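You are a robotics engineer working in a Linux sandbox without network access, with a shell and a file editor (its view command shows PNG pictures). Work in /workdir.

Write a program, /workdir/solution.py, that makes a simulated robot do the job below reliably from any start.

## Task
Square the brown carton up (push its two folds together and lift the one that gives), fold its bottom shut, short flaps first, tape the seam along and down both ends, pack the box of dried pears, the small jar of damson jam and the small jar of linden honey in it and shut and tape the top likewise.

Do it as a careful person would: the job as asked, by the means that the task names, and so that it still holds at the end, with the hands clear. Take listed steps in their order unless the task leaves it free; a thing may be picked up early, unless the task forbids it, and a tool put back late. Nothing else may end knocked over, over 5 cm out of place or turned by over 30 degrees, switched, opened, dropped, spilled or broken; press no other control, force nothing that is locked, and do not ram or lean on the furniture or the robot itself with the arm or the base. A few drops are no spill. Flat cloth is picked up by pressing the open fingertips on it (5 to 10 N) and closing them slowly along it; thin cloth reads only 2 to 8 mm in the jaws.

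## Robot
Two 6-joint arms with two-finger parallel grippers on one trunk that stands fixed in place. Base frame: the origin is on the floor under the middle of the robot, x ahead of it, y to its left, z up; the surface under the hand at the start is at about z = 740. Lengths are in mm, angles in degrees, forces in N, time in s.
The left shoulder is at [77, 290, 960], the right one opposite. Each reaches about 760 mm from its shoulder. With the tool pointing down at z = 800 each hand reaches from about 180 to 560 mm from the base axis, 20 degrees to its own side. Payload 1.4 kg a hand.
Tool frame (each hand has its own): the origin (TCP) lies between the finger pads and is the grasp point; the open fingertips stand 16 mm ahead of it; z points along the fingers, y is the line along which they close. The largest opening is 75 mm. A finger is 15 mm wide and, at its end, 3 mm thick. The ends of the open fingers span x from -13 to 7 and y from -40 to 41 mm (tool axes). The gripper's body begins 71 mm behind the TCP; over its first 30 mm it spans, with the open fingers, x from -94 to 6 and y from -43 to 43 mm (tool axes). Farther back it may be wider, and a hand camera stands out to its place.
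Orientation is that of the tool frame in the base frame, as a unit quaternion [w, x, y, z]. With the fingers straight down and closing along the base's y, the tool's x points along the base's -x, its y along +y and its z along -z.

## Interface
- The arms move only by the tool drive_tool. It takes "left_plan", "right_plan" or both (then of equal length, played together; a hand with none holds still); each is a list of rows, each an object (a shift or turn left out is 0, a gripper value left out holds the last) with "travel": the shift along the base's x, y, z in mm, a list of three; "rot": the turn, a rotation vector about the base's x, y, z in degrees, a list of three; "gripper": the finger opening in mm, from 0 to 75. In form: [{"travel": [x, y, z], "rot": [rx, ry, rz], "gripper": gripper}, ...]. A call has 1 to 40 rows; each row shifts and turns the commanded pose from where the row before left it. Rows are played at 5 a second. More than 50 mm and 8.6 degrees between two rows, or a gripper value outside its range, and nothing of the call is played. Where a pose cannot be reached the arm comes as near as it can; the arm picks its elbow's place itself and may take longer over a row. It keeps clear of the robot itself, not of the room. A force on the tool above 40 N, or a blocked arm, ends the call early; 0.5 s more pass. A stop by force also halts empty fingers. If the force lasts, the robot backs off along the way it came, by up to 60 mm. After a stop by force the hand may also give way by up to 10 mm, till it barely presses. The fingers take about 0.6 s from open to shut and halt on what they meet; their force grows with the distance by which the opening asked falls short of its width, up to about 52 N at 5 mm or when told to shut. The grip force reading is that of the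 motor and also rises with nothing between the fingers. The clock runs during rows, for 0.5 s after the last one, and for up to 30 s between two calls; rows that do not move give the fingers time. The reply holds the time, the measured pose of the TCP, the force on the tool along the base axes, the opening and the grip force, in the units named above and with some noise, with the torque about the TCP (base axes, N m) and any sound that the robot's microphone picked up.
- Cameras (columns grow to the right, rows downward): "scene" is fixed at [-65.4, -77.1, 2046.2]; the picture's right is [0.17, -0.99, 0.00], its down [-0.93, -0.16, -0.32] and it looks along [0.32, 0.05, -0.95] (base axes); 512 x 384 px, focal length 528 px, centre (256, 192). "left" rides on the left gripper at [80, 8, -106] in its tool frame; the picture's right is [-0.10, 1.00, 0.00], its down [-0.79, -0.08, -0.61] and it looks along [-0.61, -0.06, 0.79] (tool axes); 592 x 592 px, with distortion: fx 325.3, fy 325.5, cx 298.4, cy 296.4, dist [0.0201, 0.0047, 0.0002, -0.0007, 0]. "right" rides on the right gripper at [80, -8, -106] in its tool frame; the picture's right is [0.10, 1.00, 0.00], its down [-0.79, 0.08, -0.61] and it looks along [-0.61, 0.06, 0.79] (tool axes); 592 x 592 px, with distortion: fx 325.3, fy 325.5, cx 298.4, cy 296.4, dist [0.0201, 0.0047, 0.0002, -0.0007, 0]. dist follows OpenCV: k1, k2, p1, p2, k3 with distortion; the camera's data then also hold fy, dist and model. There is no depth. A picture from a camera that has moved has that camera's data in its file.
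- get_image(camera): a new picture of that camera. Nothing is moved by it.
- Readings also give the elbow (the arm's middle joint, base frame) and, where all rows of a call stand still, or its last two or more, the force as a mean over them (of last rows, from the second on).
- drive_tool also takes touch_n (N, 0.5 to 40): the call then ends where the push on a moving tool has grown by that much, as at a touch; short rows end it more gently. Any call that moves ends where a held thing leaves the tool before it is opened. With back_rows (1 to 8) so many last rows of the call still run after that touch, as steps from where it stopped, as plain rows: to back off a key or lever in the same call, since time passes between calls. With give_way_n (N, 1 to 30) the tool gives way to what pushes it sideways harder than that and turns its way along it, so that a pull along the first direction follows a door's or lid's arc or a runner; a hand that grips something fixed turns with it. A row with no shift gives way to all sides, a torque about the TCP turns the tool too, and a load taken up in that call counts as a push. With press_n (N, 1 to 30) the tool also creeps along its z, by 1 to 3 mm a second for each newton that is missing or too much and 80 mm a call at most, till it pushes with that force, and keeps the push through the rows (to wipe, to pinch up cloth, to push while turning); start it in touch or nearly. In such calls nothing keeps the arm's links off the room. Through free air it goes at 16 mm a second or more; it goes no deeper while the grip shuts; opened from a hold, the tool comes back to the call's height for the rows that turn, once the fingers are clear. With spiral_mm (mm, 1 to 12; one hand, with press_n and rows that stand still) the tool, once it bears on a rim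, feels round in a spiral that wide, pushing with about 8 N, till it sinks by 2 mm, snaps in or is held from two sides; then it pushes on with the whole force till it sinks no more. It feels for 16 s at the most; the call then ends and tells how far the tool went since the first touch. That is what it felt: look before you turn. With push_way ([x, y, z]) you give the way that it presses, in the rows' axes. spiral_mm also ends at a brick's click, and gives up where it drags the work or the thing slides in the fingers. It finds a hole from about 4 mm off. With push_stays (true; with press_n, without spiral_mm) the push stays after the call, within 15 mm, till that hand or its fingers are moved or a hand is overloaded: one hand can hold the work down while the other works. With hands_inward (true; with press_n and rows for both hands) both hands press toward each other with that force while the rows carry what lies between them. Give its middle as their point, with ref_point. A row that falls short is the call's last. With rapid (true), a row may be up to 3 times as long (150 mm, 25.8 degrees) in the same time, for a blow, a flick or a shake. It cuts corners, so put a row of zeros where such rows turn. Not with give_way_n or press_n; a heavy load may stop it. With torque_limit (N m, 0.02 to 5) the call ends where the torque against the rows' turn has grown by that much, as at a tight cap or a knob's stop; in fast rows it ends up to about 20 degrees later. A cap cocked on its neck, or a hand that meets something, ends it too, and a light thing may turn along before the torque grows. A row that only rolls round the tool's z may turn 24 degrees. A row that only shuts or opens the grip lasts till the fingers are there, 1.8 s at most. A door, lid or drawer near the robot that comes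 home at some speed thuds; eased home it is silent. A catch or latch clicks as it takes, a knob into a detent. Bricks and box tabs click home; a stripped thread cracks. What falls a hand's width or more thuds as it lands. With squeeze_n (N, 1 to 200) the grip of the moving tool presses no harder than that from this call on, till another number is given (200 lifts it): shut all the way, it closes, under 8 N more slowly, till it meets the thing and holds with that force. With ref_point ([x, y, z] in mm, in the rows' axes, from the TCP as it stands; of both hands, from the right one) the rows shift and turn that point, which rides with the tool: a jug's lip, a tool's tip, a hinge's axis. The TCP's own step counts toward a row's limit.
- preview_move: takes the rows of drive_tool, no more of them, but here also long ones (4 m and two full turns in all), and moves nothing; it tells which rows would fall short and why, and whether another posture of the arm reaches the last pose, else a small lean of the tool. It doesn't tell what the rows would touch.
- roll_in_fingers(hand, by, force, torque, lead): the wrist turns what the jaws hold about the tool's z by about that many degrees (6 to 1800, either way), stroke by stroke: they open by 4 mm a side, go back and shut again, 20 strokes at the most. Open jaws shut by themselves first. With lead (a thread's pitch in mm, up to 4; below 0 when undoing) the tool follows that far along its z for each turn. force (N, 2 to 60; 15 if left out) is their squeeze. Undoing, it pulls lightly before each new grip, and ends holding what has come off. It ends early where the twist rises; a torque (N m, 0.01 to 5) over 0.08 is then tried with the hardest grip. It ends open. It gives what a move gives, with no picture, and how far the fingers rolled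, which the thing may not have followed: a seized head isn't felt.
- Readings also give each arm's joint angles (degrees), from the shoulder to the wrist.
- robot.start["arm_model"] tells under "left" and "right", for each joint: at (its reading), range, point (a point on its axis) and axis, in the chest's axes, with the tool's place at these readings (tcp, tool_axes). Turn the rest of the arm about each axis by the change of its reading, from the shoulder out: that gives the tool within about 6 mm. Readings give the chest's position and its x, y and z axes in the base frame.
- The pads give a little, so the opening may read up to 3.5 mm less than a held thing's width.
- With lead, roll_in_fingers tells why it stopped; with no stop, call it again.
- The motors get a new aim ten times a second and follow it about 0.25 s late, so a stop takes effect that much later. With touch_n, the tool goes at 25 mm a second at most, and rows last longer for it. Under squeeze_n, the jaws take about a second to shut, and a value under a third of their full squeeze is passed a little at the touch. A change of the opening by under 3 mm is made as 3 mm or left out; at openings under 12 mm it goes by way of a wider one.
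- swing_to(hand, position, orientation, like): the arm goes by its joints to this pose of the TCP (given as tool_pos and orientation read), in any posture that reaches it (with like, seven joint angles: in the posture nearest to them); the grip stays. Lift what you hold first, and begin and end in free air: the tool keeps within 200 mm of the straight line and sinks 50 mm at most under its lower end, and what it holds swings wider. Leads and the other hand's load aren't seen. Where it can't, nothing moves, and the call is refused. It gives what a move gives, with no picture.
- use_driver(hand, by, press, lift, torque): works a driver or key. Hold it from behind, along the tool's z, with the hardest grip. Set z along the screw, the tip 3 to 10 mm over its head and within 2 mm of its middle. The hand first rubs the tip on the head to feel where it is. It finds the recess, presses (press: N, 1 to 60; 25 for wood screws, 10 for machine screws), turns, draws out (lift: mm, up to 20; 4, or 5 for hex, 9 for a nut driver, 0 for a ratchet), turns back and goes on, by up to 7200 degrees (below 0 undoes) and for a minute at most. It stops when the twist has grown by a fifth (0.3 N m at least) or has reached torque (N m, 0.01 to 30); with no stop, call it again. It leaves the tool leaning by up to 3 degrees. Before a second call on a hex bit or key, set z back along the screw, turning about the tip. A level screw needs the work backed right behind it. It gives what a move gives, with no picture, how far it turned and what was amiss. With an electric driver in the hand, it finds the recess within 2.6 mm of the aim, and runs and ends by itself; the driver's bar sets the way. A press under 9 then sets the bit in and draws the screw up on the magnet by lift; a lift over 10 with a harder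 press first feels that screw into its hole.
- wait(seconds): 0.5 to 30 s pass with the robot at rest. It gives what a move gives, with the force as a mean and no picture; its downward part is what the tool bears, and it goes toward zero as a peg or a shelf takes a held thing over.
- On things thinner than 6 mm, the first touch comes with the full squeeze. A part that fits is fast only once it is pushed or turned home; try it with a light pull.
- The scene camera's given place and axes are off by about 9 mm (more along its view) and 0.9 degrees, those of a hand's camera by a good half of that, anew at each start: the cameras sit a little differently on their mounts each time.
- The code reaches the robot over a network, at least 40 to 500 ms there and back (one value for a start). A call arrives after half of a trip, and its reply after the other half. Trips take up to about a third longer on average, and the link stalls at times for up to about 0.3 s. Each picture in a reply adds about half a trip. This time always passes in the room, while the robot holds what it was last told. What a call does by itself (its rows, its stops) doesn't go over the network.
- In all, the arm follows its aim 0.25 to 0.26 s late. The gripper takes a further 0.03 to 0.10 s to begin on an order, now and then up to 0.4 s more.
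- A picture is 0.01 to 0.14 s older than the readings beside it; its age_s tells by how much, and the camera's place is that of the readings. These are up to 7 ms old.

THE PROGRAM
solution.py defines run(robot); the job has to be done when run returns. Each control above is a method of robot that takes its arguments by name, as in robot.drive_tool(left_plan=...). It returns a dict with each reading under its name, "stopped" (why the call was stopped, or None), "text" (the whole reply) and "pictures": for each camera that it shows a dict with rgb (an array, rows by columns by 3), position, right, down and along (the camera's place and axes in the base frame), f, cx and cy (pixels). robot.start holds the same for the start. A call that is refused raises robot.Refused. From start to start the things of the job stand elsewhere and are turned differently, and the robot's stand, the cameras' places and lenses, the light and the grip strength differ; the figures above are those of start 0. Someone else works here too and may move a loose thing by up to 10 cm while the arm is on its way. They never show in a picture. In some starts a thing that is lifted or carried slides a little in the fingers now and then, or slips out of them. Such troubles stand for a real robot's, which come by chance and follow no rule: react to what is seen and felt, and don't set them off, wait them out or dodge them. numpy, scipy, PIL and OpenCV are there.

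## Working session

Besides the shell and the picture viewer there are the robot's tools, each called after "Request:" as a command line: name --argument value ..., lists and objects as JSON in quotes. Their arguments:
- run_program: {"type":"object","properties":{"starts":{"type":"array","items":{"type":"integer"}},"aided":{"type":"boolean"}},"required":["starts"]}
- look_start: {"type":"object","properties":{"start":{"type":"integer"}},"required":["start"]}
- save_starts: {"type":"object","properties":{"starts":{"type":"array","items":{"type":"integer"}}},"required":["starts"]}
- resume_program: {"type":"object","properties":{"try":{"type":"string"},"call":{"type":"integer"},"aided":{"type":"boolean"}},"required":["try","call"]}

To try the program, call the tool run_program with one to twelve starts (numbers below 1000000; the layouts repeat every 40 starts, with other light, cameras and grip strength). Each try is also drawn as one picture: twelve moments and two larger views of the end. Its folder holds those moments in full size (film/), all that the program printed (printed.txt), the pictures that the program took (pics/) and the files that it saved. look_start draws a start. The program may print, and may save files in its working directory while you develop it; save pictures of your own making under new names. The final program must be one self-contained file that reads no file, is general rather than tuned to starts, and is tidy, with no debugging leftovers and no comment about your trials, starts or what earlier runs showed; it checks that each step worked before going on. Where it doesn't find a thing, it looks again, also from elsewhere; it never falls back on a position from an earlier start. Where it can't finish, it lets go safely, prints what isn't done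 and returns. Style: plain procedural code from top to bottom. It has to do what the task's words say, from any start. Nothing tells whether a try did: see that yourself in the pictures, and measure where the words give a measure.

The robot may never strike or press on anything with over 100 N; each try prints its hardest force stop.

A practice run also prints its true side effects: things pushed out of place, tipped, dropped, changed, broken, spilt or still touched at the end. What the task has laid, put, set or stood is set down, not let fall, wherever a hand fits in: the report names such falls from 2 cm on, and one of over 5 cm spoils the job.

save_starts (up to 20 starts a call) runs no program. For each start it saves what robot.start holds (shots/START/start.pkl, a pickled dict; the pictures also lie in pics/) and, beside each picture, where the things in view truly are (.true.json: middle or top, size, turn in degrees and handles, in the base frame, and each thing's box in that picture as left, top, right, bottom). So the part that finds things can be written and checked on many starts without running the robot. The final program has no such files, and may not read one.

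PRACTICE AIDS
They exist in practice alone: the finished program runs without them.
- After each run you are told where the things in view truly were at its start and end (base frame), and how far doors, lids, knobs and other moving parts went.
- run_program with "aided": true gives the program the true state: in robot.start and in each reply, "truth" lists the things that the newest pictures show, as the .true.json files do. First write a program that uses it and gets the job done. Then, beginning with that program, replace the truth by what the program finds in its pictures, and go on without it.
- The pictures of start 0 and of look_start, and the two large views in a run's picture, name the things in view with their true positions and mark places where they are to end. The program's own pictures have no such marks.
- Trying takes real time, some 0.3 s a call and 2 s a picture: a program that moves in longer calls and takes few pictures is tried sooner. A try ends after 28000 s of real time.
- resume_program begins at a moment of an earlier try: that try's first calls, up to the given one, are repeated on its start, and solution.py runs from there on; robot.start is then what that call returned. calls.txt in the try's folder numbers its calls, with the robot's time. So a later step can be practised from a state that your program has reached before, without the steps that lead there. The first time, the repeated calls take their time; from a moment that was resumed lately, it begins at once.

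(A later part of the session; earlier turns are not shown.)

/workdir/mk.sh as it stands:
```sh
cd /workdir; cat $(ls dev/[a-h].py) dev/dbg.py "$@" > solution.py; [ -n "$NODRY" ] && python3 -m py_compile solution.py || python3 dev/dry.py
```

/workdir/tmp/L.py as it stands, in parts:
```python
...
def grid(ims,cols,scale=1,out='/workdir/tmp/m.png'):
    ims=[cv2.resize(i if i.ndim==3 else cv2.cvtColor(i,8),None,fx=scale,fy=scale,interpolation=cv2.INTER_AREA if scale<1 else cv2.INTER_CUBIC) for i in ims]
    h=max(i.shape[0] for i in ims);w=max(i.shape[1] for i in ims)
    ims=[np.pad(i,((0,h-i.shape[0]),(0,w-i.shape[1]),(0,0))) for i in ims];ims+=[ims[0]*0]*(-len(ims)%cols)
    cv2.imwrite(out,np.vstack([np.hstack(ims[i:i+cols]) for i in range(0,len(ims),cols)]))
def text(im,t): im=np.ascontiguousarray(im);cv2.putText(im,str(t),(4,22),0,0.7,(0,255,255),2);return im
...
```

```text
truly, at the start (base frame, mm): brown carton middle [354.0, -98.0, 742.0], turned -139.0 degrees; box of dried pears middle [453.0, 167.0, 770.0], turned 57.0 degrees; brown carton inside top [325.0, -64.0, 813.0], turned -139.0 degrees; small jar of damson jam middle [347.0, 149.0, 776.0], turned -115.0 degrees; small jar of linden honey middle [240.0, 175.0, 776.0], turned -166.0 degrees; brown carton left wall middle [377.0, -78.0, 748.0], turned to 2.0 degrees (shut 90.0, open 0.0); brown carton left bottom flap middle [323.0, -16.0, 748.0], turned to 0.0 degrees (shut 90.0, open 0.0); brown carton front bottom flap middle [298.0, -32.0, 742.0], turned to 0.0 degrees (shut 90.0, open 0.0); brown carton back wall middle [249.0, -189.0, 751.0], turned to 178.0 degrees (shut 90.0, open 0.0); brown carton left top flap middle [431.0, -140.0, 748.0], turned to 0.0 degrees (shut 90.0, open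 0.0); brown carton front top flap middle [411.0, -163.0, 742.0], turned to 0.0 degrees (shut 90.0, open 0.0); brown carton back bottom flap middle [192.0, -124.0, 751.0], turned to 0.0 degrees (shut 90.0, open 0.0); brown carton back top flap middle [305.0, -255.0, 751.0], turned to 0.0 degrees (shut 90.0, open 0.0); red tape gun middle [372.0, -410.0, 769.0], turned 23.0 degrees; carton leaflet middle [669.0, -221.0, 873.0], turned -90.0 degrees
truly, at the end (base frame, mm): brown carton middle [596.0, 248.0, 742.0], turned 175.0 degrees; box of dried pears middle [396.0, 401.0, 770.0], turned 93.0 degrees; small jar of damson jam middle [299.0, 295.0, 776.0], turned -88.0 degrees; small jar of linden honey middle [293.0, 399.0, 776.0], turned -106.0 degrees; red tape gun middle [372.0, -410.0, 769.0], turned 23.0 degrees; brown carton right wall middle [494.0, 257.0, 814.0], turned to 89.8 degrees (shut 90.0, open 0.0); brown carton right bottom flap middle [534.0, 308.0, 814.0], turned to 78.3 degrees (shut 90.0, open 0.0); brown carton right top flap middle [488.0, 175.0, 813.0], turned to 1.0 degrees (shut 90.0, open 0.0); brown carton back bottom flap middle [603.0, 333.0, 877.0], turned to 14.3 degrees (shut 90.0, open 0.0); brown carton back wall middle [596.0, 248.0, 885.0], turned to 90.2 degrees (shut 90.0, open 0.0); brown carton back top flap middle [588.0, 162.0, 885.0], turned to 1.5 degrees (shut 90.0, open 0.0); brown carton front bottom flap middle [603.0, 334.0, 742.0], turned to 1.0 degrees (shut 90.0, open 0.0); carton leaflet middle [669.0, -221.0, 873.0], turned -90.0 degrees; brown carton front top flap middle [588.0, 162.0, 742.0], turned to 0.9 degrees (shut 90.0, open 0.0)
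truly, parts that move: brown carton left wall turns from 90 (shut) to 0 (open) degrees: 2 at the start, 2 to 135 on the way, 89.8 at the end; brown carton left bottom flap turns from 90 (shut) to 0 (open) degrees: 0 at the start, -0.8 to 113.4 on the way, 77.6 at the end; brown carton front bottom flap turns from 90 (shut) to 0 (open) degrees: 0 at the start, -2.3 to 1.1 on the way, 1 at the end; brown carton back wall turns from 90 (shut) to 0 (open) degrees: 178 at the start, 45 to 178 on the way, 90.2 at the end; brown carton left top flap turns from 90 (shut) to 0 (open) degrees: 0 at the start, 0 to 1 on the way, 1 at the end; brown carton front top flap turns from 90 (shut) to 0 (open) degrees: 0 at the start, -0.6 to 2.7 on the way, 0.9 at the end; brown carton back bottom flap turns from 90 (shut) to 0 (open) degrees: 0 at the start, -5.9 to 46.3 on the way, 14.3 at the end; brown carton back top flap turns from 90 (shut) to 0 (open) degrees: 0 at the start, -0.3 to 2.4 on the way, 1.5 at the end
Trouble in folding the bottom: a move was stopped (stopped in row 28 (left hand): the arm was blocked; the commanded pose is now the measured one).
Trouble in folding the bottom: the right hand finds no way to its work.
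Trouble in folding the bottom: the right hand finds no way to its work.
Trouble in folding the bottom: the right hand finds no way to its work.
Not done: folding the bottom, taping one half of the bottom, taping the other half of the bottom, turning the carton over, packing the box of dried pears, packing the jar of damson jam, packing the jar of linden honey, folding the top, taping one half of the top, taping the other half of the top, putting the tape gun back.

start 216: the program ran to its end; ended at 1944 s after 946 calls; force stops 0; side effects: none; picture: runs/101_start216/film.png
truly, at the start (base frame, mm): box of dried pears middle [673.0, 39.0, 770.0], turned -23.0 degrees; brown carton inside top [541.0, -253.0, 813.0], turned -128.0 degrees; small jar of damson jam middle [499.0, -45.0, 776.0], turned 69.0 degrees; small jar of linden honey middle [589.0, -78.0, 776.0], turned -34.0 degrees; brown carton back bottom flap middle [422.0, -338.0, 751.0], turned to 0.0 degrees (shut 90.0, open 0.0); brown carton right bottom flap middle [406.0, -364.0, 744.0], turned to -0.0 degrees (shut 90.0, open 0.0); brown carton front bottom flap middle [508.0, -228.0, 742.0], turned to 0.0 degrees (shut 90.0, open 0.0); brown carton left bottom flap middle [529.0, -206.0, 748.0], turned to 0.0 degrees (shut 90.0, open 0.0); brown carton back wall middle [490.0, -391.0, 751.0], turned to 178.0 degrees (shut 90.0, open 0.0); brown carton left wall middle [594.0, -257.0, 748.0], turned to 2.0 degrees (shut 90.0, open 0.0); brown carton back top flap middle [558.0, -444.0, 751.0], turned to 0.0 degrees (shut 90.0, open 0.0); brown carton front top flap middle [644.0, -334.0, 742.0], turned to 0.0 degrees (shut 90.0, open 0.0); brown carton left top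 flap middle [659.0, -308.0, 748.0], turned to 0.0 degrees (shut 90.0, open 0.0)
truly, at the end (base frame, mm): brown carton middle [489.0, -27.0, 792.0], turned -55.0 degrees; brown carton back top flap middle [404.0, -95.0, 843.0], turned to 90.3 degrees (shut 90.0, open 0.0); brown carton back wall middle [375.0, -115.0, 792.0], turned to 92.7 degrees (shut 90.0, open 0.0); brown carton right top flap middle [469.0, -126.0, 839.0], turned to 90.0 degrees (shut 90.0, open 0.0); brown carton right wall middle [491.0, -154.0, 792.0], turned to 87.3 degrees (shut 90.0, open 0.0); brown carton back bottom flap middle [404.0, -95.0, 742.0], turned to 90.0 degrees (shut 90.0, open 0.0); brown carton front top flap middle [459.0, -48.0, 843.0], turned to 90.3 degrees (shut 90.0, open 0.0); brown carton left top flap middle [395.0, -16.0, 839.0], turned to 90.0 degrees (shut 90.0, open 0.0); brown carton left wall middle [373.0, 12.0, 792.0], turned to 87.3 degrees (shut 90.0, open 0.0)
truly, parts that move: brown carton back bottom flap turns from 90 (shut) to 0 (open) degrees: 0 at the start, -4.8 to 90.3 on the way, 90 at the end; brown carton right bottom flap turns from 90 (shut) to 0 (open) degrees: -0 at the start, -0 to 107.7 on the way, 89.7 at the end; brown carton front bottom flap turns from 90 (shut) to 0 (open) degrees: 0 at the start, -2.1 to 90.3 on the way, 90 at the end; brown carton left bottom flap turns from 90 (shut) to 0 (open) degrees: 0 at the start, -1.1 to 114.1 on the way, 89.7 at the end; brown carton back wall turns from 90 (shut) to 0 (open) degrees: 178 at the start, 45 to 178 on the way, 92.7 at the end; brown carton left wall turns from 90 (shut) to 0 (open) degrees: 2 at the start, 2 to 135 on the way, 87.3 at the end; brown carton back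 top flap turns from 90 (shut) to 0 (open) degrees: 0 at the start, -0.9 to 90.3 on the way, 90.3 at the end; brown carton front top flap turns from 90 (shut) to 0 (open) degrees: 0 at the start, -1.5 to 90.3 on the way, 90.3 at the end
Trouble in taping one half of the top: a move was stopped (stopped in row 15 (right hand): the held thing left the tool; the commanded pose is now the measured one).
The carton is packed, shut and taped.

start 224: the program ran to its end; ended at 1622 s after 793 calls; force stops 0; side effects: none; picture: runs/101_start224/film.png
truly, at the start (base frame, mm): brown carton middle [443.0, -145.0, 742.0], turned -81.0 degrees; box of dried pears middle [423.0, 24.0, 770.0], turned 164.0 degrees; brown carton inside top [399.0, -152.0, 813.0], turned -81.0 degrees; small jar of damson jam middle [348.0, 161.0, 776.0], turned 8.0 degrees; small jar of linden honey middle [495.0, 163.0, 776.0], turned -27.0 degrees; brown carton back bottom flap middle [378.0, -297.0, 751.0], turned to 0.0 degrees (shut 90.0, open 0.0); brown carton front bottom flap middle [357.0, -158.0, 742.0], turned to 0.0 degrees (shut 90.0, open 0.0); brown carton left bottom flap middle [357.0, -128.0, 748.0], turned to 0.0 degrees (shut 90.0, open 0.0); brown carton back wall middle [464.0, -284.0, 751.0], turned to 178.0 degrees (shut 90.0, open 0.0); brown carton left wall middle [438.0, -116.0, 748.0], turned to 2.0 degrees (shut 90.0, open 0.0); brown carton back top flap middle [549.0, -271.0, 751.0], turned to 0.0 degrees (shut 90.0, open 0.0); brown carton front top flap middle [528.0, -132.0, 742.0], turned to 0.0 degrees (shut 90.0, open 0.0); brown carton left top flap middle [520.0, -103.0, 748.0], turned to 0.0 degrees (shut 90.0, open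 0.0); folded green t-shirt middle [427.0, 690.0, 771.0], turned -89.0 degrees; folded blue t-shirt middle [430.0, 694.0, 750.0], turned -91.0 degrees; red tape gun middle [548.0, -546.0, 769.0], turned -10.0 degrees
truly, at the end (base frame, mm): brown carton middle [475.0, -26.0, 792.0], turned -56.0 degrees; brown carton back top flap middle [389.0, -92.0, 843.0], turned to 90.3 degrees (shut 90.0, open 0.0); brown carton right top flap middle [453.0, -124.0, 839.0], turned to 90.0 degrees (shut 90.0, open 0.0); brown carton back wall middle [360.0, -112.0, 792.0], turned to 92.7 degrees (shut 90.0, open 0.0); brown carton right wall middle [475.0, -153.0, 792.0], turned to 87.3 degrees (shut 90.0, open 0.0); brown carton front top flap middle [445.0, -46.0, 843.0], turned to 90.3 degrees (shut 90.0, open 0.0); brown carton back bottom flap middle [389.0, -92.0, 742.0], turned to 90.0 degrees (shut 90.0, open 0.0); brown carton left top flap middle [381.0, -13.0, 839.0], turned to 90.0 degrees (shut 90.0, open 0.0); brown carton left wall middle [360.0, 15.0, 792.0], turned to 87.3 degrees (shut 90.0, open 0.0); red tape gun middle [547.0, -543.0, 769.0], turned -9.0 degrees; folded green t-shirt middle [427.0, 690.0, 771.0], turned -89.0 degrees; folded blue t-shirt middle [430.0, 694.0, 750.0], turned -91.0 degrees
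truly, parts that move: brown carton back bottom flap turns from 90 (shut) to 0 (open) degrees: 0 at the start, -6.6 to 90.3 on the way, 90 at the end; brown carton front bottom flap turns from 90 (shut) to 0 (open) degrees: 0 at the start, -1.5 to 90.3 on the way, 90 at the end; brown carton left bottom flap turns from 90 (shut) to 0 (open) degrees: 0 at the start, -1.1 to 117.7 on the way, 89.7 at the end; brown carton back wall turns from 90 (shut) to 0 (open) degrees: 178 at the start, 45 to 178 on the way, 92.7 at the end; brown carton left wall turns from 90 (shut) to 0 (open) degrees: 2 at the start, 2 to 135 on the way, 87.3 at the end; brown carton back top flap turns from 90 (shut) to 0 (open) degrees: 0 at the start, -0.4 to 90.3 on the way, 90.3 at the end; brown carton front top flap turns from 90 (shut) to 0 (open) degrees: 0 at the start, -2.1 to 90.3 on the way, 90.3 at the end; brown carton left top flap turns from 90 (shut) to 0 (open) degrees: 0 at the start, 0 to 93.5 on the way, 90 at the end
The carton is packed, shut and taped.

start 225: the program ran to its end; ended at 1571 s after 787 calls; force stops 0; side effects: none; picture: runs/101_start225/film.png
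truly, at the start (base frame, mm): brown carton middle [281.0, -49.0, 742.0], turned -80.0 degrees; box of dried pears middle [419.0, 227.0, 770.0], turned -57.0 degrees; brown carton inside top [237.0, -57.0, 813.0], turned -80.0 degrees; small jar of damson jam middle [308.0, 115.0, 776.0], turned 14.0 degrees; small jar of linden honey middle [267.0, 294.0, 776.0], turned -75.0 degrees; brown carton left wall middle [276.0, -20.0, 748.0], turned to 2.0 degrees (shut 90.0, open 0.0); brown carton left bottom flap middle [195.0, -34.0, 748.0], turned to 0.0 degrees (shut 90.0, open 0.0); brown carton front bottom flap middle [196.0, -64.0, 742.0], turned to 0.0 degrees (shut 90.0, open 0.0); brown carton left top flap middle [357.0, -5.0, 748.0], turned to 0.0 degrees (shut 90.0, open 0.0); brown carton front top flap middle [366.0, -34.0, 742.0], turned to 0.0 degrees (shut 90.0, open 0.0); brown carton back wall middle [306.0, -187.0, 751.0], turned to 178.0 degrees (shut 90.0, open 0.0); brown carton back bottom flap middle [221.0, -202.0, 751.0], turned to 0.0 degrees (shut 90.0, open 0.0); brown carton back top flap middle [391.0, -172.0, 751.0], turned to 0.0 degrees (shut 90.0, open 0.0); carton leaflet middle [642.0, -106.0, 873.0], turned -92.0 degrees; red tape gun middle [357.0, -406.0, 769.0], turned 22.0 degrees
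truly, at the end (base frame, mm): brown carton middle [450.0, -25.0, 792.0], turned -56.0 degrees; red tape gun middle [354.0, -407.0, 769.0], turned 24.0 degrees; brown carton right top flap middle [428.0, -123.0, 839.0], turned to 89.8 degrees (shut 90.0, open 0.0); brown carton back top flap middle [364.0, -90.0, 843.0], turned to 89.7 degrees (shut 90.0, open 0.0); brown carton back wall middle [334.0, -110.0, 792.0], turned to 92.7 degrees (shut 90.0, open 0.0); brown carton right wall middle [449.0, -152.0, 792.0], turned to 87.3 degrees (shut 90.0, open 0.0); brown carton front top flap middle [421.0, -44.0, 843.0], turned to 90.2 degrees (shut 90.0, open 0.0); brown carton back bottom flap middle [364.0, -90.0, 742.0], turned to 90.0 degrees (shut 90.0, open 0.0); brown carton left top flap middle [357.0, -11.0, 839.0], turned to 89.8 degrees (shut 90.0, open 0.0); brown carton left wall middle [336.0, 17.0, 792.0], turned to 87.3 degrees (shut 90.0, open 0.0); carton leaflet middle [642.0, -106.0, 873.0], turned -92.0 degrees
truly, parts that move: brown carton left wall turns from 90 (shut) to 0 (open) degrees: 2 at the start, 2 to 135 on the way, 87.3 at the end; brown carton left bottom flap turns from 90 (shut) to 0 (open) degrees: 0 at the start, -0.9 to 117.5 on the way, 89.7 at the end; brown carton front bottom flap turns from 90 (shut) to 0 (open) degrees: 0 at the start, -0.9 to 90.4 on the way, 90 at the end; brown carton left top flap turns from 90 (shut) to 0 (open) degrees: 0 at the start, -0.4 to 106.8 on the way, 89.8 at the end; brown carton front top flap turns from 90 (shut) to 0 (open) degrees: 0 at the start, -2.1 to 90.3 on the way, 90.2 at the end; brown carton back wall turns from 90 (shut) to 0 (open) degrees: 178 at the start, 45 to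 178 on the way, 92.7 at the end; brown carton back bottom flap turns from 90 (shut) to 0 (open) degrees: 0 at the start, -3.3 to 90.3 on the way, 90 at the end; brown carton back top flap turns from 90 (shut) to 0 (open) degrees: 0 at the start, -0.9 to 90.3 on the way, 89.7 at the end
The carton is packed, shut and taped.

start 226: the program ran to its end; ended at 1665 s after 801 calls; force stops 0; side effects: none; picture: runs/101_start226/film.png
truly, at the start (base frame, mm): box of dried pears middle [530.0, 161.0, 770.0], turned -70.0 degrees; brown carton inside top [350.0, -90.0, 813.0], turned -90.0 degrees; small jar of damson jam middle [318.0, 69.0, 776.0], turned -15.0 degrees; small jar of linden honey middle [430.0, 153.0, 776.0], turned -70.0 degrees; brown carton front bottom flap middle [309.0, -90.0, 742.0], turned to 0.0 degrees (shut 90.0, open 0.0); brown carton back bottom flap middle [309.0, -230.0, 751.0], turned to 0.0 degrees (shut 90.0, open 0.0); brown carton left bottom flap middle [313.0, -60.0, 748.0], turned to 0.0 degrees (shut 90.0, open 0.0); brown carton back wall middle [395.0, -230.0, 751.0], turned to 178.0 degrees (shut 90.0, open 0.0); brown carton left wall middle [395.0, -60.0, 748.0], turned to 2.0 degrees (shut 90.0, open 0.0); brown carton left top flap middle [477.0, -60.0, 748.0], turned to 0.0 degrees (shut 90.0, open 0.0); brown carton front top flap middle [481.0, -90.0, 742.0], turned to 0.0 degrees (shut 90.0, open 0.0); brown carton back top flap middle [481.0, -230.0, 751.0], turned to 0.0 degrees (shut 90.0, open 0.0); folded green t-shirt middle [377.0, 740.0, 771.0], turned -89.0 degrees; folded blue t-shirt middle [380.0, 745.0, 750.0], turned -91.0 degrees; red tape gun middle [409.0, -476.0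, 769.0], turned 10.0 degrees
truly, at the end (base frame, mm): brown carton middle [478.0, -25.0, 792.0], turned -56.0 degrees; red tape gun middle [403.0, -475.0, 769.0], turned 10.0 degrees; brown carton back top flap middle [393.0, -91.0, 843.0], turned to 90.3 degrees (shut 90.0, open 0.0); brown carton back wall middle [363.0, -111.0, 792.0], turned to 92.5 degrees (shut 90.0, open 0.0); brown carton right top flap middle [457.0, -123.0, 839.0], turned to 89.9 degrees (shut 90.0, open 0.0); brown carton right wall middle [478.0, -152.0, 792.0], turned to 87.5 degrees (shut 90.0, open 0.0); brown carton front top flap middle [449.0, -45.0, 843.0], turned to 90.2 degrees (shut 90.0, open 0.0); brown carton back bottom flap middle [393.0, -91.0, 742.0], turned to 90.0 degrees (shut 90.0, open 0.0); brown carton left top flap middle [385.0, -13.0, 839.0], turned to 89.9 degrees (shut 90.0, open 0.0); brown carton left wall middle [363.0, 16.0, 792.0], turned to 87.5 degrees (shut 90.0, open 0.0)
truly, parts that move: brown carton front bottom flap turns from 90 (shut) to 0 (open) degrees: 0 at the start, -2.4 to 90.3 on the way, 90 at the end; brown carton back bottom flap turns from 90 (shut) to 0 (open) degrees: 0 at the start, -10.6 to 90.3 on the way, 90 at the end; brown carton left bottom flap turns from 90 (shut) to 0 (open) degrees: 0 at the start, -1.1 to 115.4 on the way, 89.7 at the end; brown carton back wall turns from 90 (shut) to 0 (open) degrees: 178 at the start, 45 to 178 on the way, 92.5 at the end; brown carton left wall turns from 90 (shut) to 0 (open) degrees: 2 at the start, 2 to 135 on the way, 87.5 at the end; brown carton left top flap turns from 90 (shut) to 0 (open) degrees: 0 at the start, -0.1 to 94 on the way, 89.9 at the end; brown carton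 front top flap turns from 90 (shut) to 0 (open) degrees: 0 at the start, -1.6 to 90.3 on the way, 90.2 at the end; brown carton back top flap turns from 90 (shut) to 0 (open) degrees: 0 at the start, -0.9 to 90.3 on the way, 90.3 at the end
The carton is packed, shut and taped.

start 236: the program ran to its end; ended at 1585 s after 774 calls; force stops 0; side effects: none; picture: runs/101_start236/film.png
truly, at the start (base frame, mm): brown carton middle [396.0, -208.0, 742.0], turned -76.0 degrees; box of dried pears middle [406.0, 32.0, 770.0], turned -81.0 degrees; brown carton inside top [352.0, -219.0, 813.0], turned -76.0 degrees; small jar of damson jam middle [570.0, -117.0, 776.0], turned -27.0 degrees; small jar of linden honey middle [272.0, 84.0, 776.0], turned 138.0 degrees; brown carton left bottom flap middle [308.0, -199.0, 748.0], turned to 0.0 degrees (shut 90.0, open 0.0); brown carton front bottom flap middle [312.0, -229.0, 742.0], turned to 0.0 degrees (shut 90.0, open 0.0); brown carton left wall middle [389.0, -179.0, 748.0], turned to 2.0 degrees (shut 90.0, open 0.0); brown carton back bottom flap middle [345.0, -365.0, 751.0], turned to 0.0 degrees (shut 90.0, open 0.0); brown carton back wall middle [429.0, -344.0, 751.0], turned to 178.0 degrees (shut 90.0, open 0.0); brown carton left top flap middle [469.0, -160.0, 748.0], turned to 0.0 degrees (shut 90.0, open 0.0); brown carton front top flap middle [480.0, -188.0, 742.0], turned to 0.0 degrees (shut 90.0, open 0.0); brown carton back top flap middle [513.0, -324.0, 751.0], turned to 0.0 degrees (shut 90.0, open 0.0); red tape gun middle [403.0, -588.0, 769.0], turned -12.0 degrees
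truly, at the end (base frame, mm): brown carton middle [480.0, -27.0, 792.0], turned -55.0 degrees; brown carton back top flap middle [396.0, -94.0, 843.0], turned to 90.3 degrees (shut 90.0, open 0.0); brown carton back wall middle [366.0, -115.0, 792.0], turned to 92.6 degrees (shut 90.0, open 0.0); brown carton right top flap middle [460.0, -125.0, 839.0], turned to 89.9 degrees (shut 90.0, open 0.0); brown carton right wall middle [482.0, -154.0, 792.0], turned to 87.4 degrees (shut 90.0, open 0.0); red tape gun middle [400.0, -585.0, 769.0], turned -12.0 degrees; brown carton front top flap middle [451.0, -47.0, 843.0], turned to 90.2 degrees (shut 90.0, open 0.0); brown carton back bottom flap middle [396.0, -94.0, 742.0], turned to 90.0 degrees (shut 90.0, open 0.0); brown carton left top flap middle [386.0, -16.0, 839.0], turned to 89.9 degrees (shut 90.0, open 0.0); folded green t-shirt middle [377.0, 640.0, 771.0], turned -89.0 degrees; brown carton left wall middle [364.0, 12.0, 792.0], turned to 87.4 degrees (shut 90.0, open 0.0); folded blue t-shirt middle [380.0, 644.0, 750.0], turned -91.0 degrees
truly, parts that move: brown carton left bottom flap turns from 90 (shut) to 0 (open) degrees: 0 at the start, -0.3 to 113.8 on the way, 89.7 at the end; brown carton front bottom flap turns from 90 (shut) to 0 (open) degrees: 0 at the start, -1.7 to 90.4 on the way, 90 at the end; brown carton left wall turns from 90 (shut) to 0 (open) degrees: 2 at the start, 2 to 135 on the way, 87.4 at the end; brown carton back bottom flap turns from 90 (shut) to 0 (open) degrees: 0 at the start, -7.3 to 90.3 on the way, 90 at the end; brown carton back wall turns from 90 (shut) to 0 (open) degrees: 178 at the start, 45 to 178 on the way, 92.6 at the end; brown carton left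 top flap turns from 90 (shut) to 0 (open) degrees: 0 at the start, -0.4 to 96.6 on the way, 89.9 at the end; brown carton front top flap turns from 90 (shut) to 0 (open) degrees: 0 at the start, -1.5 to 90.3 on the way, 90.2 at the end; brown carton back top flap turns from 90 (shut) to 0 (open) degrees: 0 at the start, -1.3 to 90.3 on the way, 90.3 at the end
The carton is packed, shut and taped.
```

```bash
cd /workdir && cp solution.py sol101.py && cat fm.sh && cat dev/x.py && ls runs/101_start200 && ls runs/101_start200/pics | grep png | tr '\n' ' ' && sed -n '50,132p' runs/101_start200/calls.txt | cut -c1-60 | awk '{printf "%s; ", $0}' | cut -c1-3000
```

```text
# film montage: fm.sh run first last [cols] [scale] [x0 y0 x1 y1]
cd /workdir/tmp; python3 - "$@" <<'P'
from L import *
a=sys.argv[1:];F=sorted(glob.glob(sorted(glob.glob(f'../runs/{a[0]}*'))[0]+'/film/*'))[int(a[1]):int(a[2])+1]
x0,y0,x1,y1=map(int,a[5:9]) if len(a)>5 else (0,0,9999,9999)
grid([text(cv2.imread(f)[y0:y1,x0:x1],f.split('_')[-1][:-4]) for f in F],int(a[3]) if len(a)>3 else 4,float(a[4]) if len(a)>4 else 0.6)
P
LAST=99
def dbg_fit(kind,x,share):
    if DRY: return
    t=''
    if TR and kind=='standing':
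        p,c,f,up=true_standing(TR);e=x[:3]-p;e[2]=wrap(e[2],180);t='err %s'%e
    print(ROBOT[0].n,kind,x[:4].round().astype(int),'%.2f'%share,t,tr() if kind=='lying' or share<0.9 else '')
def truth_of(name): return next((t for n,t in TR.items() if n.endswith(name)),None)
def dbg_pick(name):
    t=truth_of(name)
    if t: print(ROBOT[0].n,'pick',name[-5:],ROOM[name].round(),'err',ROOM[name][:2]-t['centre'][:2])
def dbg_inside(name,seen):
    t=truth_of(name)
    if t: p=true_standing(TR)[0];print(ROBOT[0].n,'inside',name[-5:],seen,turn(UP,-p[2])@(t['centre']-spot_of(p)),t.get('tilt'))
def dbg_trouble():
    dbg(' '.join('%s line %d'%(f.name,f.lineno) for f in traceback.extract_tb(sys.exc_info()[2])[1:5]))
def main(robot):
    k=resumed(robot);first=int(k['name'][1:])+1 if k and k['name'][0]=='m' else 0
    if k and not first: ROOM['carton']=k['pose'];first={'q':2,'u4':3,'w':4,'y':5}[k['name']]
    if DRY: FP=[vec(412,-105,-90),vec(420,-120,-128),vec(535,-315,-128)];globals().update(find_flat=lambda v:FP.pop() if FP[1:] else FP[0],find_standing=lambda v,g,f,u:g,find_lying=lambda v,g,c:(g,88),lies_inside=lambda r,p,n:look(r,spot_of(p,60*UP),340,82,("left",)),find_tumbled=lambda v,g,T=[0,1,2]:(g,T.pop()),tape_seen=lambda v,p,h,a:np.full(8,abs(p[2]+60)<15),flap_angles=lambda *a:(52,52))
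    for i in range(first,min(LAST+1,len(STEPS))):
        if not carry_out(robot,*STEPS[i]): print('FAILED',STEPS[i][0]);return
        if i==0: print({k:round(ROOM[k]) for k in('near','left','right','back','work')},ROOM['gun'])
        mark(robot,'m%d'%i)
    print('ALL DONE')
def dbg_gun(o): print(ROBOT[0].n,'fallen',[int(max(x[0] for x in o[i:i+3])) for i in range(0,15,3)],[('%.2f'%(b[1]/(b[2]+1)),int(b[2]),b[3],b[4][0]) for b in[max(o,key=lambda x:x[0])]][0],[TR.get('red tape gun',{}).get(k) for k in('centre','yaw','tilt')])
calls.txt
film
film.png
pics
printed.txt
solution.py
000_left.png 000_right.png 000_scene.png 007_left.png 008_right.png 012_left.png 013_right.png 016_left.png 017_right.png 021_left.png 022_right.png 026_left.png 027_right.png 030_left.png 031_right.png 035_left.png 036_right.png 041_left.png 042_right.png 063_left.png 083_left.png 086_left.png 089_left.png 105_left.png 129_left.png 135_left.png 150_left.png 50 84.5 s get_image; 51 86.2 s drive_tool; 52 88.0 s drive_tool; 53 90.7 s drive_tool; 54 93.4 s drive_tool; 55 94.3 s swing_to; 56 96.5 s wait; 57 97.8 s wait; 58 98.7 s swing_to; 59 100.4 s drive_tool; 60 102.0 s drive_tool; 61 103.3 s drive_tool; 62 104.5 s wait; 63 105.5 s swing_to; 64 108.4 s drive_tool; 65 111.2 s drive_tool; 66 111.5 s get_image; 67 114.4 s drive_tool; 68 114.7 s get_image; 69 117.6 s drive_tool; 70 119.0 s wait; 71 119.2 s get_image; 72 120.6 s wait; 73 121.5 s swing_to; 74 123.1 s drive_tool; 75 124.6 s drive_tool; 76 127.0 s drive_tool; 77 128.2 s wait; 78 129.2 s swing_to; 79 130.9 s drive_tool; 80 132.5 s drive_tool; 81 133.8 s drive_tool; 82 137.4 s drive_tool; 83 138.7 s drive_tool; 84 139.0 s get_image; 85 140.8 s drive_tool; 86 142.6 s drive_tool; 87 143.9 s drive_tool; 88 147.4 s drive_tool; 89 150.9 s drive_tool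; 90 151.8 s swing_to; 91 154.0 s wait; 92 155.2 s wait; 93 156.2 s swing_to; 94 157.9 s drive_tool; 95 159.5 s drive_tool; 96 160.8 s drive_tool; 97 162.0 s wait; 98 163.0 s swing_to; 99 166.9 s drive_tool; 100 170.5 s drive_tool; 101 171.8 s drive_tool; 102 173.2 s drive_tool; 103 174.5 s drive_tool; 104 174.7 s get_image; 105 176.8 s drive_tool; 106 178.1 s drive_tool; 107 179.4 s drive_tool; 108 180.8 s drive_tool; 109 181.1 s get_image; 110 182.9 s drive_tool; 111 184.2 s drive_tool; 112 185.6 s drive_tool; 113 187.3 s drive_tool; 114 190.8 s drive_tool; 115 197.0 s drive_tool; 116 198.3 s drive_tool; 117 199.7 s drive_tool; 118 201.0 s drive_tool; 119 202.0 s drive_tool; 120 203.7 s drive_tool; 121 205.2 s drive_tool; 122 205.5 s get_image; 123 207.0 s wait; 124 207.9 s swing_to; 125 209.7 s drive_tool; 126 211.2 s drive_tool; 127 216.0 s drive_tool; 128 217.2 s wait; 129 218.2 s swing_to; 130 219.9 s drive_tool; 131 221.6 s drive_tool; 132 223.0 s drive_tool; 
```

```bash
cd /workdir/tmp && python3 - <<'E'
from L import *
F=sorted(glob.glob('../runs/101_start200/pics/*.png'))[-8:]
grid([text(cv2.imread(f),f[-12:-4]) for f in F],4,0.6)
E
cp m.png m1.png; cd ..; ./fm.sh 101_start204 4 11 4 0.5; cp tmp/m.png tmp/m2.png; ./fm.sh 101_start211 4 11 4 0.5
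```

```text
(no output)
```

View /workdir/tmp/m1.png

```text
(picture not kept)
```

View /workdir/tmp/m2.png

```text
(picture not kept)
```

View /workdir/tmp/m.png

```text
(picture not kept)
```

```bash
cd /workdir && sed -i 's/^LAST=.*/LAST=3/' dev/x.py && NODRY=1 ./mk.sh dev/x.py; cat dev/e.py
```

```text
# ---------------------------------------------------------------- standing the carton up and folding its flaps

HINGE = {False: 171.0, True: 105.0}                  # height of the upper long flaps' folds: bottom up, upright
OPEN, CREASED, FOLDED, SHUT = (0, 0, 0, 0), (0, 25, 0, 25), (50, 88, 50, 88), (90, 90, 90, 90)
ALONG = {1: -52, -1: 30}                             # where along the seam the hands hold the left and right long flap shut


def work_pose():
    """Where the carton stands to be folded and taped: its seam points at the left shoulder."""
    return vec(ROOM["work"], -70, -55)


def stand_up(robot):
    """Pinch the upper bottom flap of the lying tube, lift it onto its far edge and ease it down on its top flaps."""
    pose, goal = square_up(robot), work_pose()
    start, end = spot_of(pose, 121 * Y), spot_of(goal, -73 * Y)

    def arc(tilt, way, dip, lift=0, depth=12, opening=None):
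        A = turn(UP, 90 + np.interp(way, (0.3, 1), (pose[2], goal[2])))
        tip = (1 - way) * start + way * end + A @ turn(Y, tilt) @ vec(depth - 241, 0, 145.5) + lift * UP
        return at(tip, A @ turn(Y, dip) @ frame(X, -Y), opening)

    path = first_fit("right", ([arc(0, 0, dip, 8, -14, 60), arc(0, 0, dip), arc(15, 0.03, dip), arc(30, 0.15, max(dip, 40))]
                               for dip in (35, 42, 49)), 3)
    travel(robot, right=path[0], left=resting("left"))
    go(robot, right=path[1], speed=50, exact=True)
    if grip(robot, "right", 0, 30) < 0.9:
        raise Trouble("the upper flap was not taken hold of")
    go(robot, right=path[2:] + [arc(45, 0.35, 49), arc(56, 0.6, 55, 7), arc(56, 1, 56, 7)], speed=60, spin=20)
    go(robot, right=arc(56, 1, 56, -3), speed=20)
    grip(robot, "right", 13)
    go(robot, right=[arc(tilt, 1, dip, 0, 20) for tilt, dip in ((56, 56), (68, 62), (79, 67), (90, 70))], speed=45)
    grip(robot, "right", 40)
    go(robot, right=backed(ARM["right"]["goal"], 50), speed=60)
    dbg('stood')
    look_standing(robot, False, OPEN, goal)


def look_standing(robot, upright, flaps, guess=None):
    """The pose of the standing carton; the views are kept for further checks."""
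    guess = ROOM["carton"] if guess is None else guess
    for aside in (-20, 0, 20):
        ROOM["views"] = look(robot, spot_of(guess, 0.8 * HINGE[upright] * UP), 420, 56, None, aside, TABLE + HINGE[upright] + 100)
        seen = find_standing(ROOM["views"], guess, flaps, upright)
        if seen is not None:
            ROOM["carton"] = seen
            return seen
    raise Trouble("the carton was not found again")


def shift_carton(robot, upright, flaps, goal, slack=0):
    """Slide the open carton by its right long flap until it stands at a goal; gives its pose."""
    pose, top = look_standing(robot, upright, flaps), HINGE[upright] + 70
    for attempt in range(5):
        error = vec(*(goal - pose)[:2], wrap(goal[2] - pose[2], 180))
        if length(error[:2]) < 13 + slack + 3 * attempt and abs(error[2]) < 4 + slack + attempt:
            return goal - error
        path = first_fit("right", ([at(spot_of(p, (20, -72, top - 24)), tool(p[2] + 180, dip)) for p in np.linspace(goal - error, goal, 6)]
                                   for dip in around(90, 50, 114)), 12)
        travel(robot, TABLE + top + 30, right=moved(path[0], 40 * UP, 50), left=resting("left"))
        go(robot, right=path[0], speed=60, exact=True)
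        grip(robot, "right", 0)
        go(robot, right=dragging(path, upright) + path[-1:], speed=60, spin=20)
        dbg('shifted')
        grip(robot, "right", 40)
        go(robot, right=moved(path[-1], 40 * UP), speed=80)
        pose = look_standing(robot, upright, flaps, goal)
    raise Trouble("the carton could not be slid into place")


def shove_round(robot, course, left_tip):
    """Turn the carton with a finger on either of two opposite walls; it can follow the course only across these walls."""
    face = np.trunc(left_tip / (100, 70, 999))
    outs = [turn(UP, p[2]) @ face for p in course]
    for i, out in enumerate(outs[1:]):
        course[i + 1, :2] = course[i, :2] + 0.3 * out[:2] * ((course[-1] - course[i]) @ out)

    def options(hand):
        s = SIDE[hand]
        spots = [spot_of(p, vec(s, s, 1) * (left_tip + 12 * face)) for p in course]
        for lean, aside in itertools.product(around(0, -16, 40), (40, 25, 10, 0)):
            path = [at(spot, turn(np.cross(outward(hand, spot), UP), lean) @ tool(0.75 * wrap(bearing(out) - 90) + s * aside, 90),
                       0, -2.5 * s * out, -22 * UP) for spot, out in zip(spots, outs)]
            before, after = moved(path[0], 20 * s * outs[0]), moved(path[-1], 15 * s * outs[-1])
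            yield [moved(before, 55 * UP, 0), before] + path + [moved(path[-1]), after, moved(after, 55 * UP)]

    follow_paths(robot, {hand: first_fit(hand, options(hand)) for hand in ARM}, TABLE + left_tip[2] + 40)


def turn_carton(robot, upright, goal):
    """Turn and slide the shut carton until it stands at a goal: by its top while it is empty, else by its walls."""
    pose, top = look_standing(robot, upright, SHUT), HINGE[upright] + BOARD
    for attempt in range(11):
        away, angle = length((goal - pose)[:2]), goal[2] - pose[2]
        if away < 15 + 2 * attempt and abs(angle) < 4 + attempt:
            return pose
        way, by_walls = np.copysign(1, angle), upright and away < 40 and abs(angle) > 4 + attempt
        holds = ((-66 * way, 74), (104, 42 * way)) if by_walls else ((-80, 53), (80, 53))
        tips = [vec(s * along, s * aside, top) for along, aside in holds for s in (1, -1)]
        # The arms keep clear of each other while the left fingertip stays within 62 degrees of the carton's left.
        room, tip = max(((wrap(62 - way * (bearing(tip) + pose[2] - 90) + 53) - 53, tip) for tip in tips), key=lambda option: option[0])
        step = 0 if upright and not by_walls else way * min(abs(angle), room, 70)
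        course = np.linspace(pose, (*goal[:2], pose[2] + step), 7)
        if by_walls:
            shove_round(robot, course, tip)
        else:
            steer(robot, course, tip if step else (90 * turn(UP, -pose[2]) @ Y).clip((-80, -53, top), (80, 53, top)), press=5 + 4 * upright)
        pose = look_standing(robot, upright, SHUT, course[-1])
    raise Trouble("the carton could not be turned")


def crease_short(robot, pose, hinge, end):
    """Bend a short flap in a pinch, as a push on a new fold would shove or flatten the carton."""
    def pinch(angle, reach=44, opening=None, force=0):
        F = turn(UP, pose[2]) @ turn(Y, -end * angle)
        return at(spot_of(pose, (100 * end, -6, hinge - 4)) + F @ vec(2 * end, 0, reach), F @ tool(90, 64), opening, -force * UP)

    travel(robot, TABLE + hinge + 105, right=pinch(0, 95, 45), left=resting("left"))
    go(robot, right=pinch(0), speed=60, exact=True)
    if grip(robot, "right", 0) < 0.9:
        raise Trouble("a short flap was not taken hold of")
    dbg('pinched',ARM['right']['gap'])
    go(robot, right=[pinch(angle, force=3) for angle in (8, 22, 38, 54)], spin=16)
    pause(robot, 4)
    go(robot, right=[pinch(42), pinch(30)], spin=16)
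    grip(robot, "right", 25)
    go(robot, right=pinch(25, 100), speed=70)


def on_short(pose, hinge, end, angle, reach=55, force=0):
    """A fingertip on the outside of the near (-1) or far (1) short flap."""
    F = turn(UP, pose[2]) @ turn(Y, -end * angle)
    more = np.clip(angle / 70, 0, 1)
    R = tool(pose[2] + 112 + 26 * more, 33 + 7 * more, 65 + 37 * more) if end > 0 else tool(pose[2], 38 + 12 * max(more, hinge == HINGE[True]))
    return at(spot_of(pose, (100 * end, -8 - 8 * end, hinge - 4)) + F @ vec(7 * end, 0, reach), R, 0 if end > 0 else 72, -end * force * F @ X)


def on_long(pose, hinge, side, along, angle, force=0, reach=None):
    """A fingertip on the outside of the left (1) or right (-1) long flap."""
    F = turn(UP, pose[2]) @ turn(X, side * angle)
    R = tool(pose[2] - 28, 54 if hinge == HINGE[True] else 38, -20) if side > 0 else tool(pose[2] + 90, 82 - max(angle, 0) / 5, 90)
    tip = vec(0, 8 * side, reach or np.interp(angle, (50, 90), (56, 50)))
    return at(spot_of(pose, (along, 70 * side, hinge)) + F @ tip, R, 0, -side * force * F @ Y)


def astride(pose, hinge, angle, opening, up, inside, force=0, along=-68):
    """The left fingers either side of the left long flap, the inner one on the near short flap."""
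    F = turn(UP, pose[2]) @ turn(X, angle)
    return at(spot_of(pose, (along, 70, hinge)) + F @ vec(0, -inside, up), F @ tool(0, 24), opening, -force * UP, (0, -opening / 2, 16))


def against(holder, w):
    """A step in which one hand pushes while the other holds the carton against it."""
    held = ARM[holder]["goal"]
    return {hand: moved(held, push=held["push"] * UP - 0.8 * w["push"] * (X + Y)) if hand == holder else w for hand in ARM}


def push_long(robot, pose, hinge, side, along, angle, end):
    """Push a long flap on from an angle, never far ahead of where it has got to, and the harder the more it lags."""
    hand, holder = tuple(ARM)[::side]
    force = 2
    for _ in range(16):
        aim = min(angle + 14, end + 8)
        both(robot, against(holder, on_long(pose, hinge, side, along, aim, force)), speed=40)
        _, out, up = turn(UP, -pose[2]) @ (where(hand) - spot_of(pose, (0, 70 * side, hinge)))
        reached = bearing((up, -side * out)) + 8
        if reached > end:
            dbg('pushed',round(force,1))
            return
        angle, force = max(angle, reached), np.clip(force + 0.2 * (aim - reached), 0, 12)
    raise Trouble("a long flap did not fold")


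def fold_shorts(robot, pose, hinge):
    """Fold both short flaps in, and bend the left long flap over their edges in a pinch, to keep them down."""
    def shorts(*how):
        return {"left": on_short(pose, hinge, -1, *how), "right": on_short(pose, hinge, 1, *how)}

    travel(robot, TABLE + hinge + 100, **shorts(-20, 58))
    both(robot, *[shorts(angle, 55, force) for angle, force in ((-3, 0), (20, 0), (45, 3), (80, 4), (110, 4))], speed=40)
    dbg('shorts')
    pause(robot, 3)
    both(robot, shorts(97, 48, 3), speed=40)
    go(robot, left=[on_short(pose, hinge, -1, 60), on_short(pose, hinge, -1, 25, 85), astride(pose, hinge, 0, 50, 90, 14)], speed=80)
    go(robot, left=astride(pose, hinge, 0, 50, 50, 14), speed=60, exact=True)
    go(robot, left=[astride(pose, hinge, *step) for step in ((10, 50, 25, 13), (12, 50, -2, 14, 3), (25, 30, 2, 10, 3), (35, 10, 4, 4, 3),
                                                           (42, 0, 7, 0, 3), (48, 0, 8, 0, 4))], speed=30, spin=12)
    dbg('rolled')
    if ARM["left"]["gap"] < 0.9:
        raise Trouble("the left long flap was not taken hold of")
    pause(robot, 3)


def shut_right(robot, pose, hinge, pinched):
    """Let go of the far short flap and push the right long flap shut, at first across from the left hand if that pinches."""
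    go(robot, right=[on_short(pose, hinge, 1, 70, 48), on_short(pose, hinge, 1, 10, 70)], speed=60)
    travel(robot, TABLE + hinge + 100, right=on_long(pose, hinge, -1, -35 if pinched else ALONG[-1], -20))
    dbg('beside')
    if pinched:
        go(robot, left=astride(pose, hinge, 40, 0, 8, 0, 5), spin=12)
        push_long(robot, pose, hinge, -1, -35, -8, 58)
        go(robot, right=[on_long(pose, hinge, -1, *step) for step in ((-35, 50), (-35, 12), (ALONG[-1], 12))], speed=50)
    push_long(robot, pose, hinge, -1, ALONG[-1], 30 if pinched else -8, 82)
    both(robot, against("left", on_long(pose, hinge, -1, ALONG[-1], 94, 10)), speed=40)
    dbg('right shut')


def fold_flaps(robot, pose, upright, right, left):
    """Press all four flaps shut for a while, going on from the angles that the right and the left long flap have."""
    hinge = HINGE[upright]
    if right > 40 or left > 16:
        path = [on_long(pose, hinge, -1, ALONG[-1], angle, force) if right > 40 else on_short(pose, hinge, 1, angle, 48, force / 3)
                for angle, force in ((20, 0), (50, 0), (75, 4), (95, 10))]
        travel(robot, TABLE + hinge + 100, right=path[0], left=resting("left"))
        go(robot, right=path, speed=40)
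    else:
        fold_shorts(robot, pose, hinge)
        # A taped bottom holds the carton askew, so that the right flap gets past the short ones only once they lie flat.
        if not upright:
            shut_right(robot, pose, hinge, True)
        go(robot, left=astride(pose, hinge, 29, 0, 11, 0), spin=15)
        grip(robot, "left", 24)
        go(robot, left=[astride(pose, hinge, 26, 24, up, 10) for up in (14, 100)], speed=60)
        right, left = 0 if upright else 90, 22
    outside = [on_long(pose, hinge, 1, ALONG[1], left - 22, 0, reach) for reach in (92, 56)]
    travel(robot, TABLE + hinge + 88, False, left=outside[0])
    go(robot, left=outside[1], speed=60)
    dbg('out')
    push_long(robot, pose, hinge, 1, ALONG[1], left - 2, 82)
    both(robot, against("right", on_long(pose, hinge, 1, ALONG[1], 92, 9 if right > 40 else 15)), speed=40)
    dbg('left shut')
    if right <= 40:
        shut_right(robot, pose, hinge, False)
    pause(robot, 6)
    go(robot, **{hand: [on_long(pose, hinge, s, ALONG[s], angle) for angle in (85, 55, 20)] for hand, s in SIDE.items()}, speed=45)


def fold(robot, upright):
    """Fold the flaps that are on top, the short ones first, so that they stay more than half shut."""
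    for end in (1, -1):
        if ("creased", upright, end) not in ROOM:
            crease_short(robot, shift_carton(robot, upright, OPEN, work_pose(), 25), HINGE[upright], end)
            ROOM["creased", upright, end] = True
    if ("begun", upright) not in ROOM:
        pose = shift_carton(robot, upright, CREASED, work_pose())
        ROOM["begun", upright] = True
        fold_flaps(robot, pose, upright, 0, 0)
    for _ in range(3):
        pose = look_standing(robot, upright, FOLDED)
        angles = flap_angles(ROOM["views"], pose, HINGE[upright])
        dbg('flaps',angles)
        if min(angles) > 40:
            return
        fold_flaps(robot, shift_carton(robot, upright, CREASED, work_pose()) if angles[0] < 12 else pose, upright, *angles)
    raise Trouble("the long flaps do not stay folded")
```

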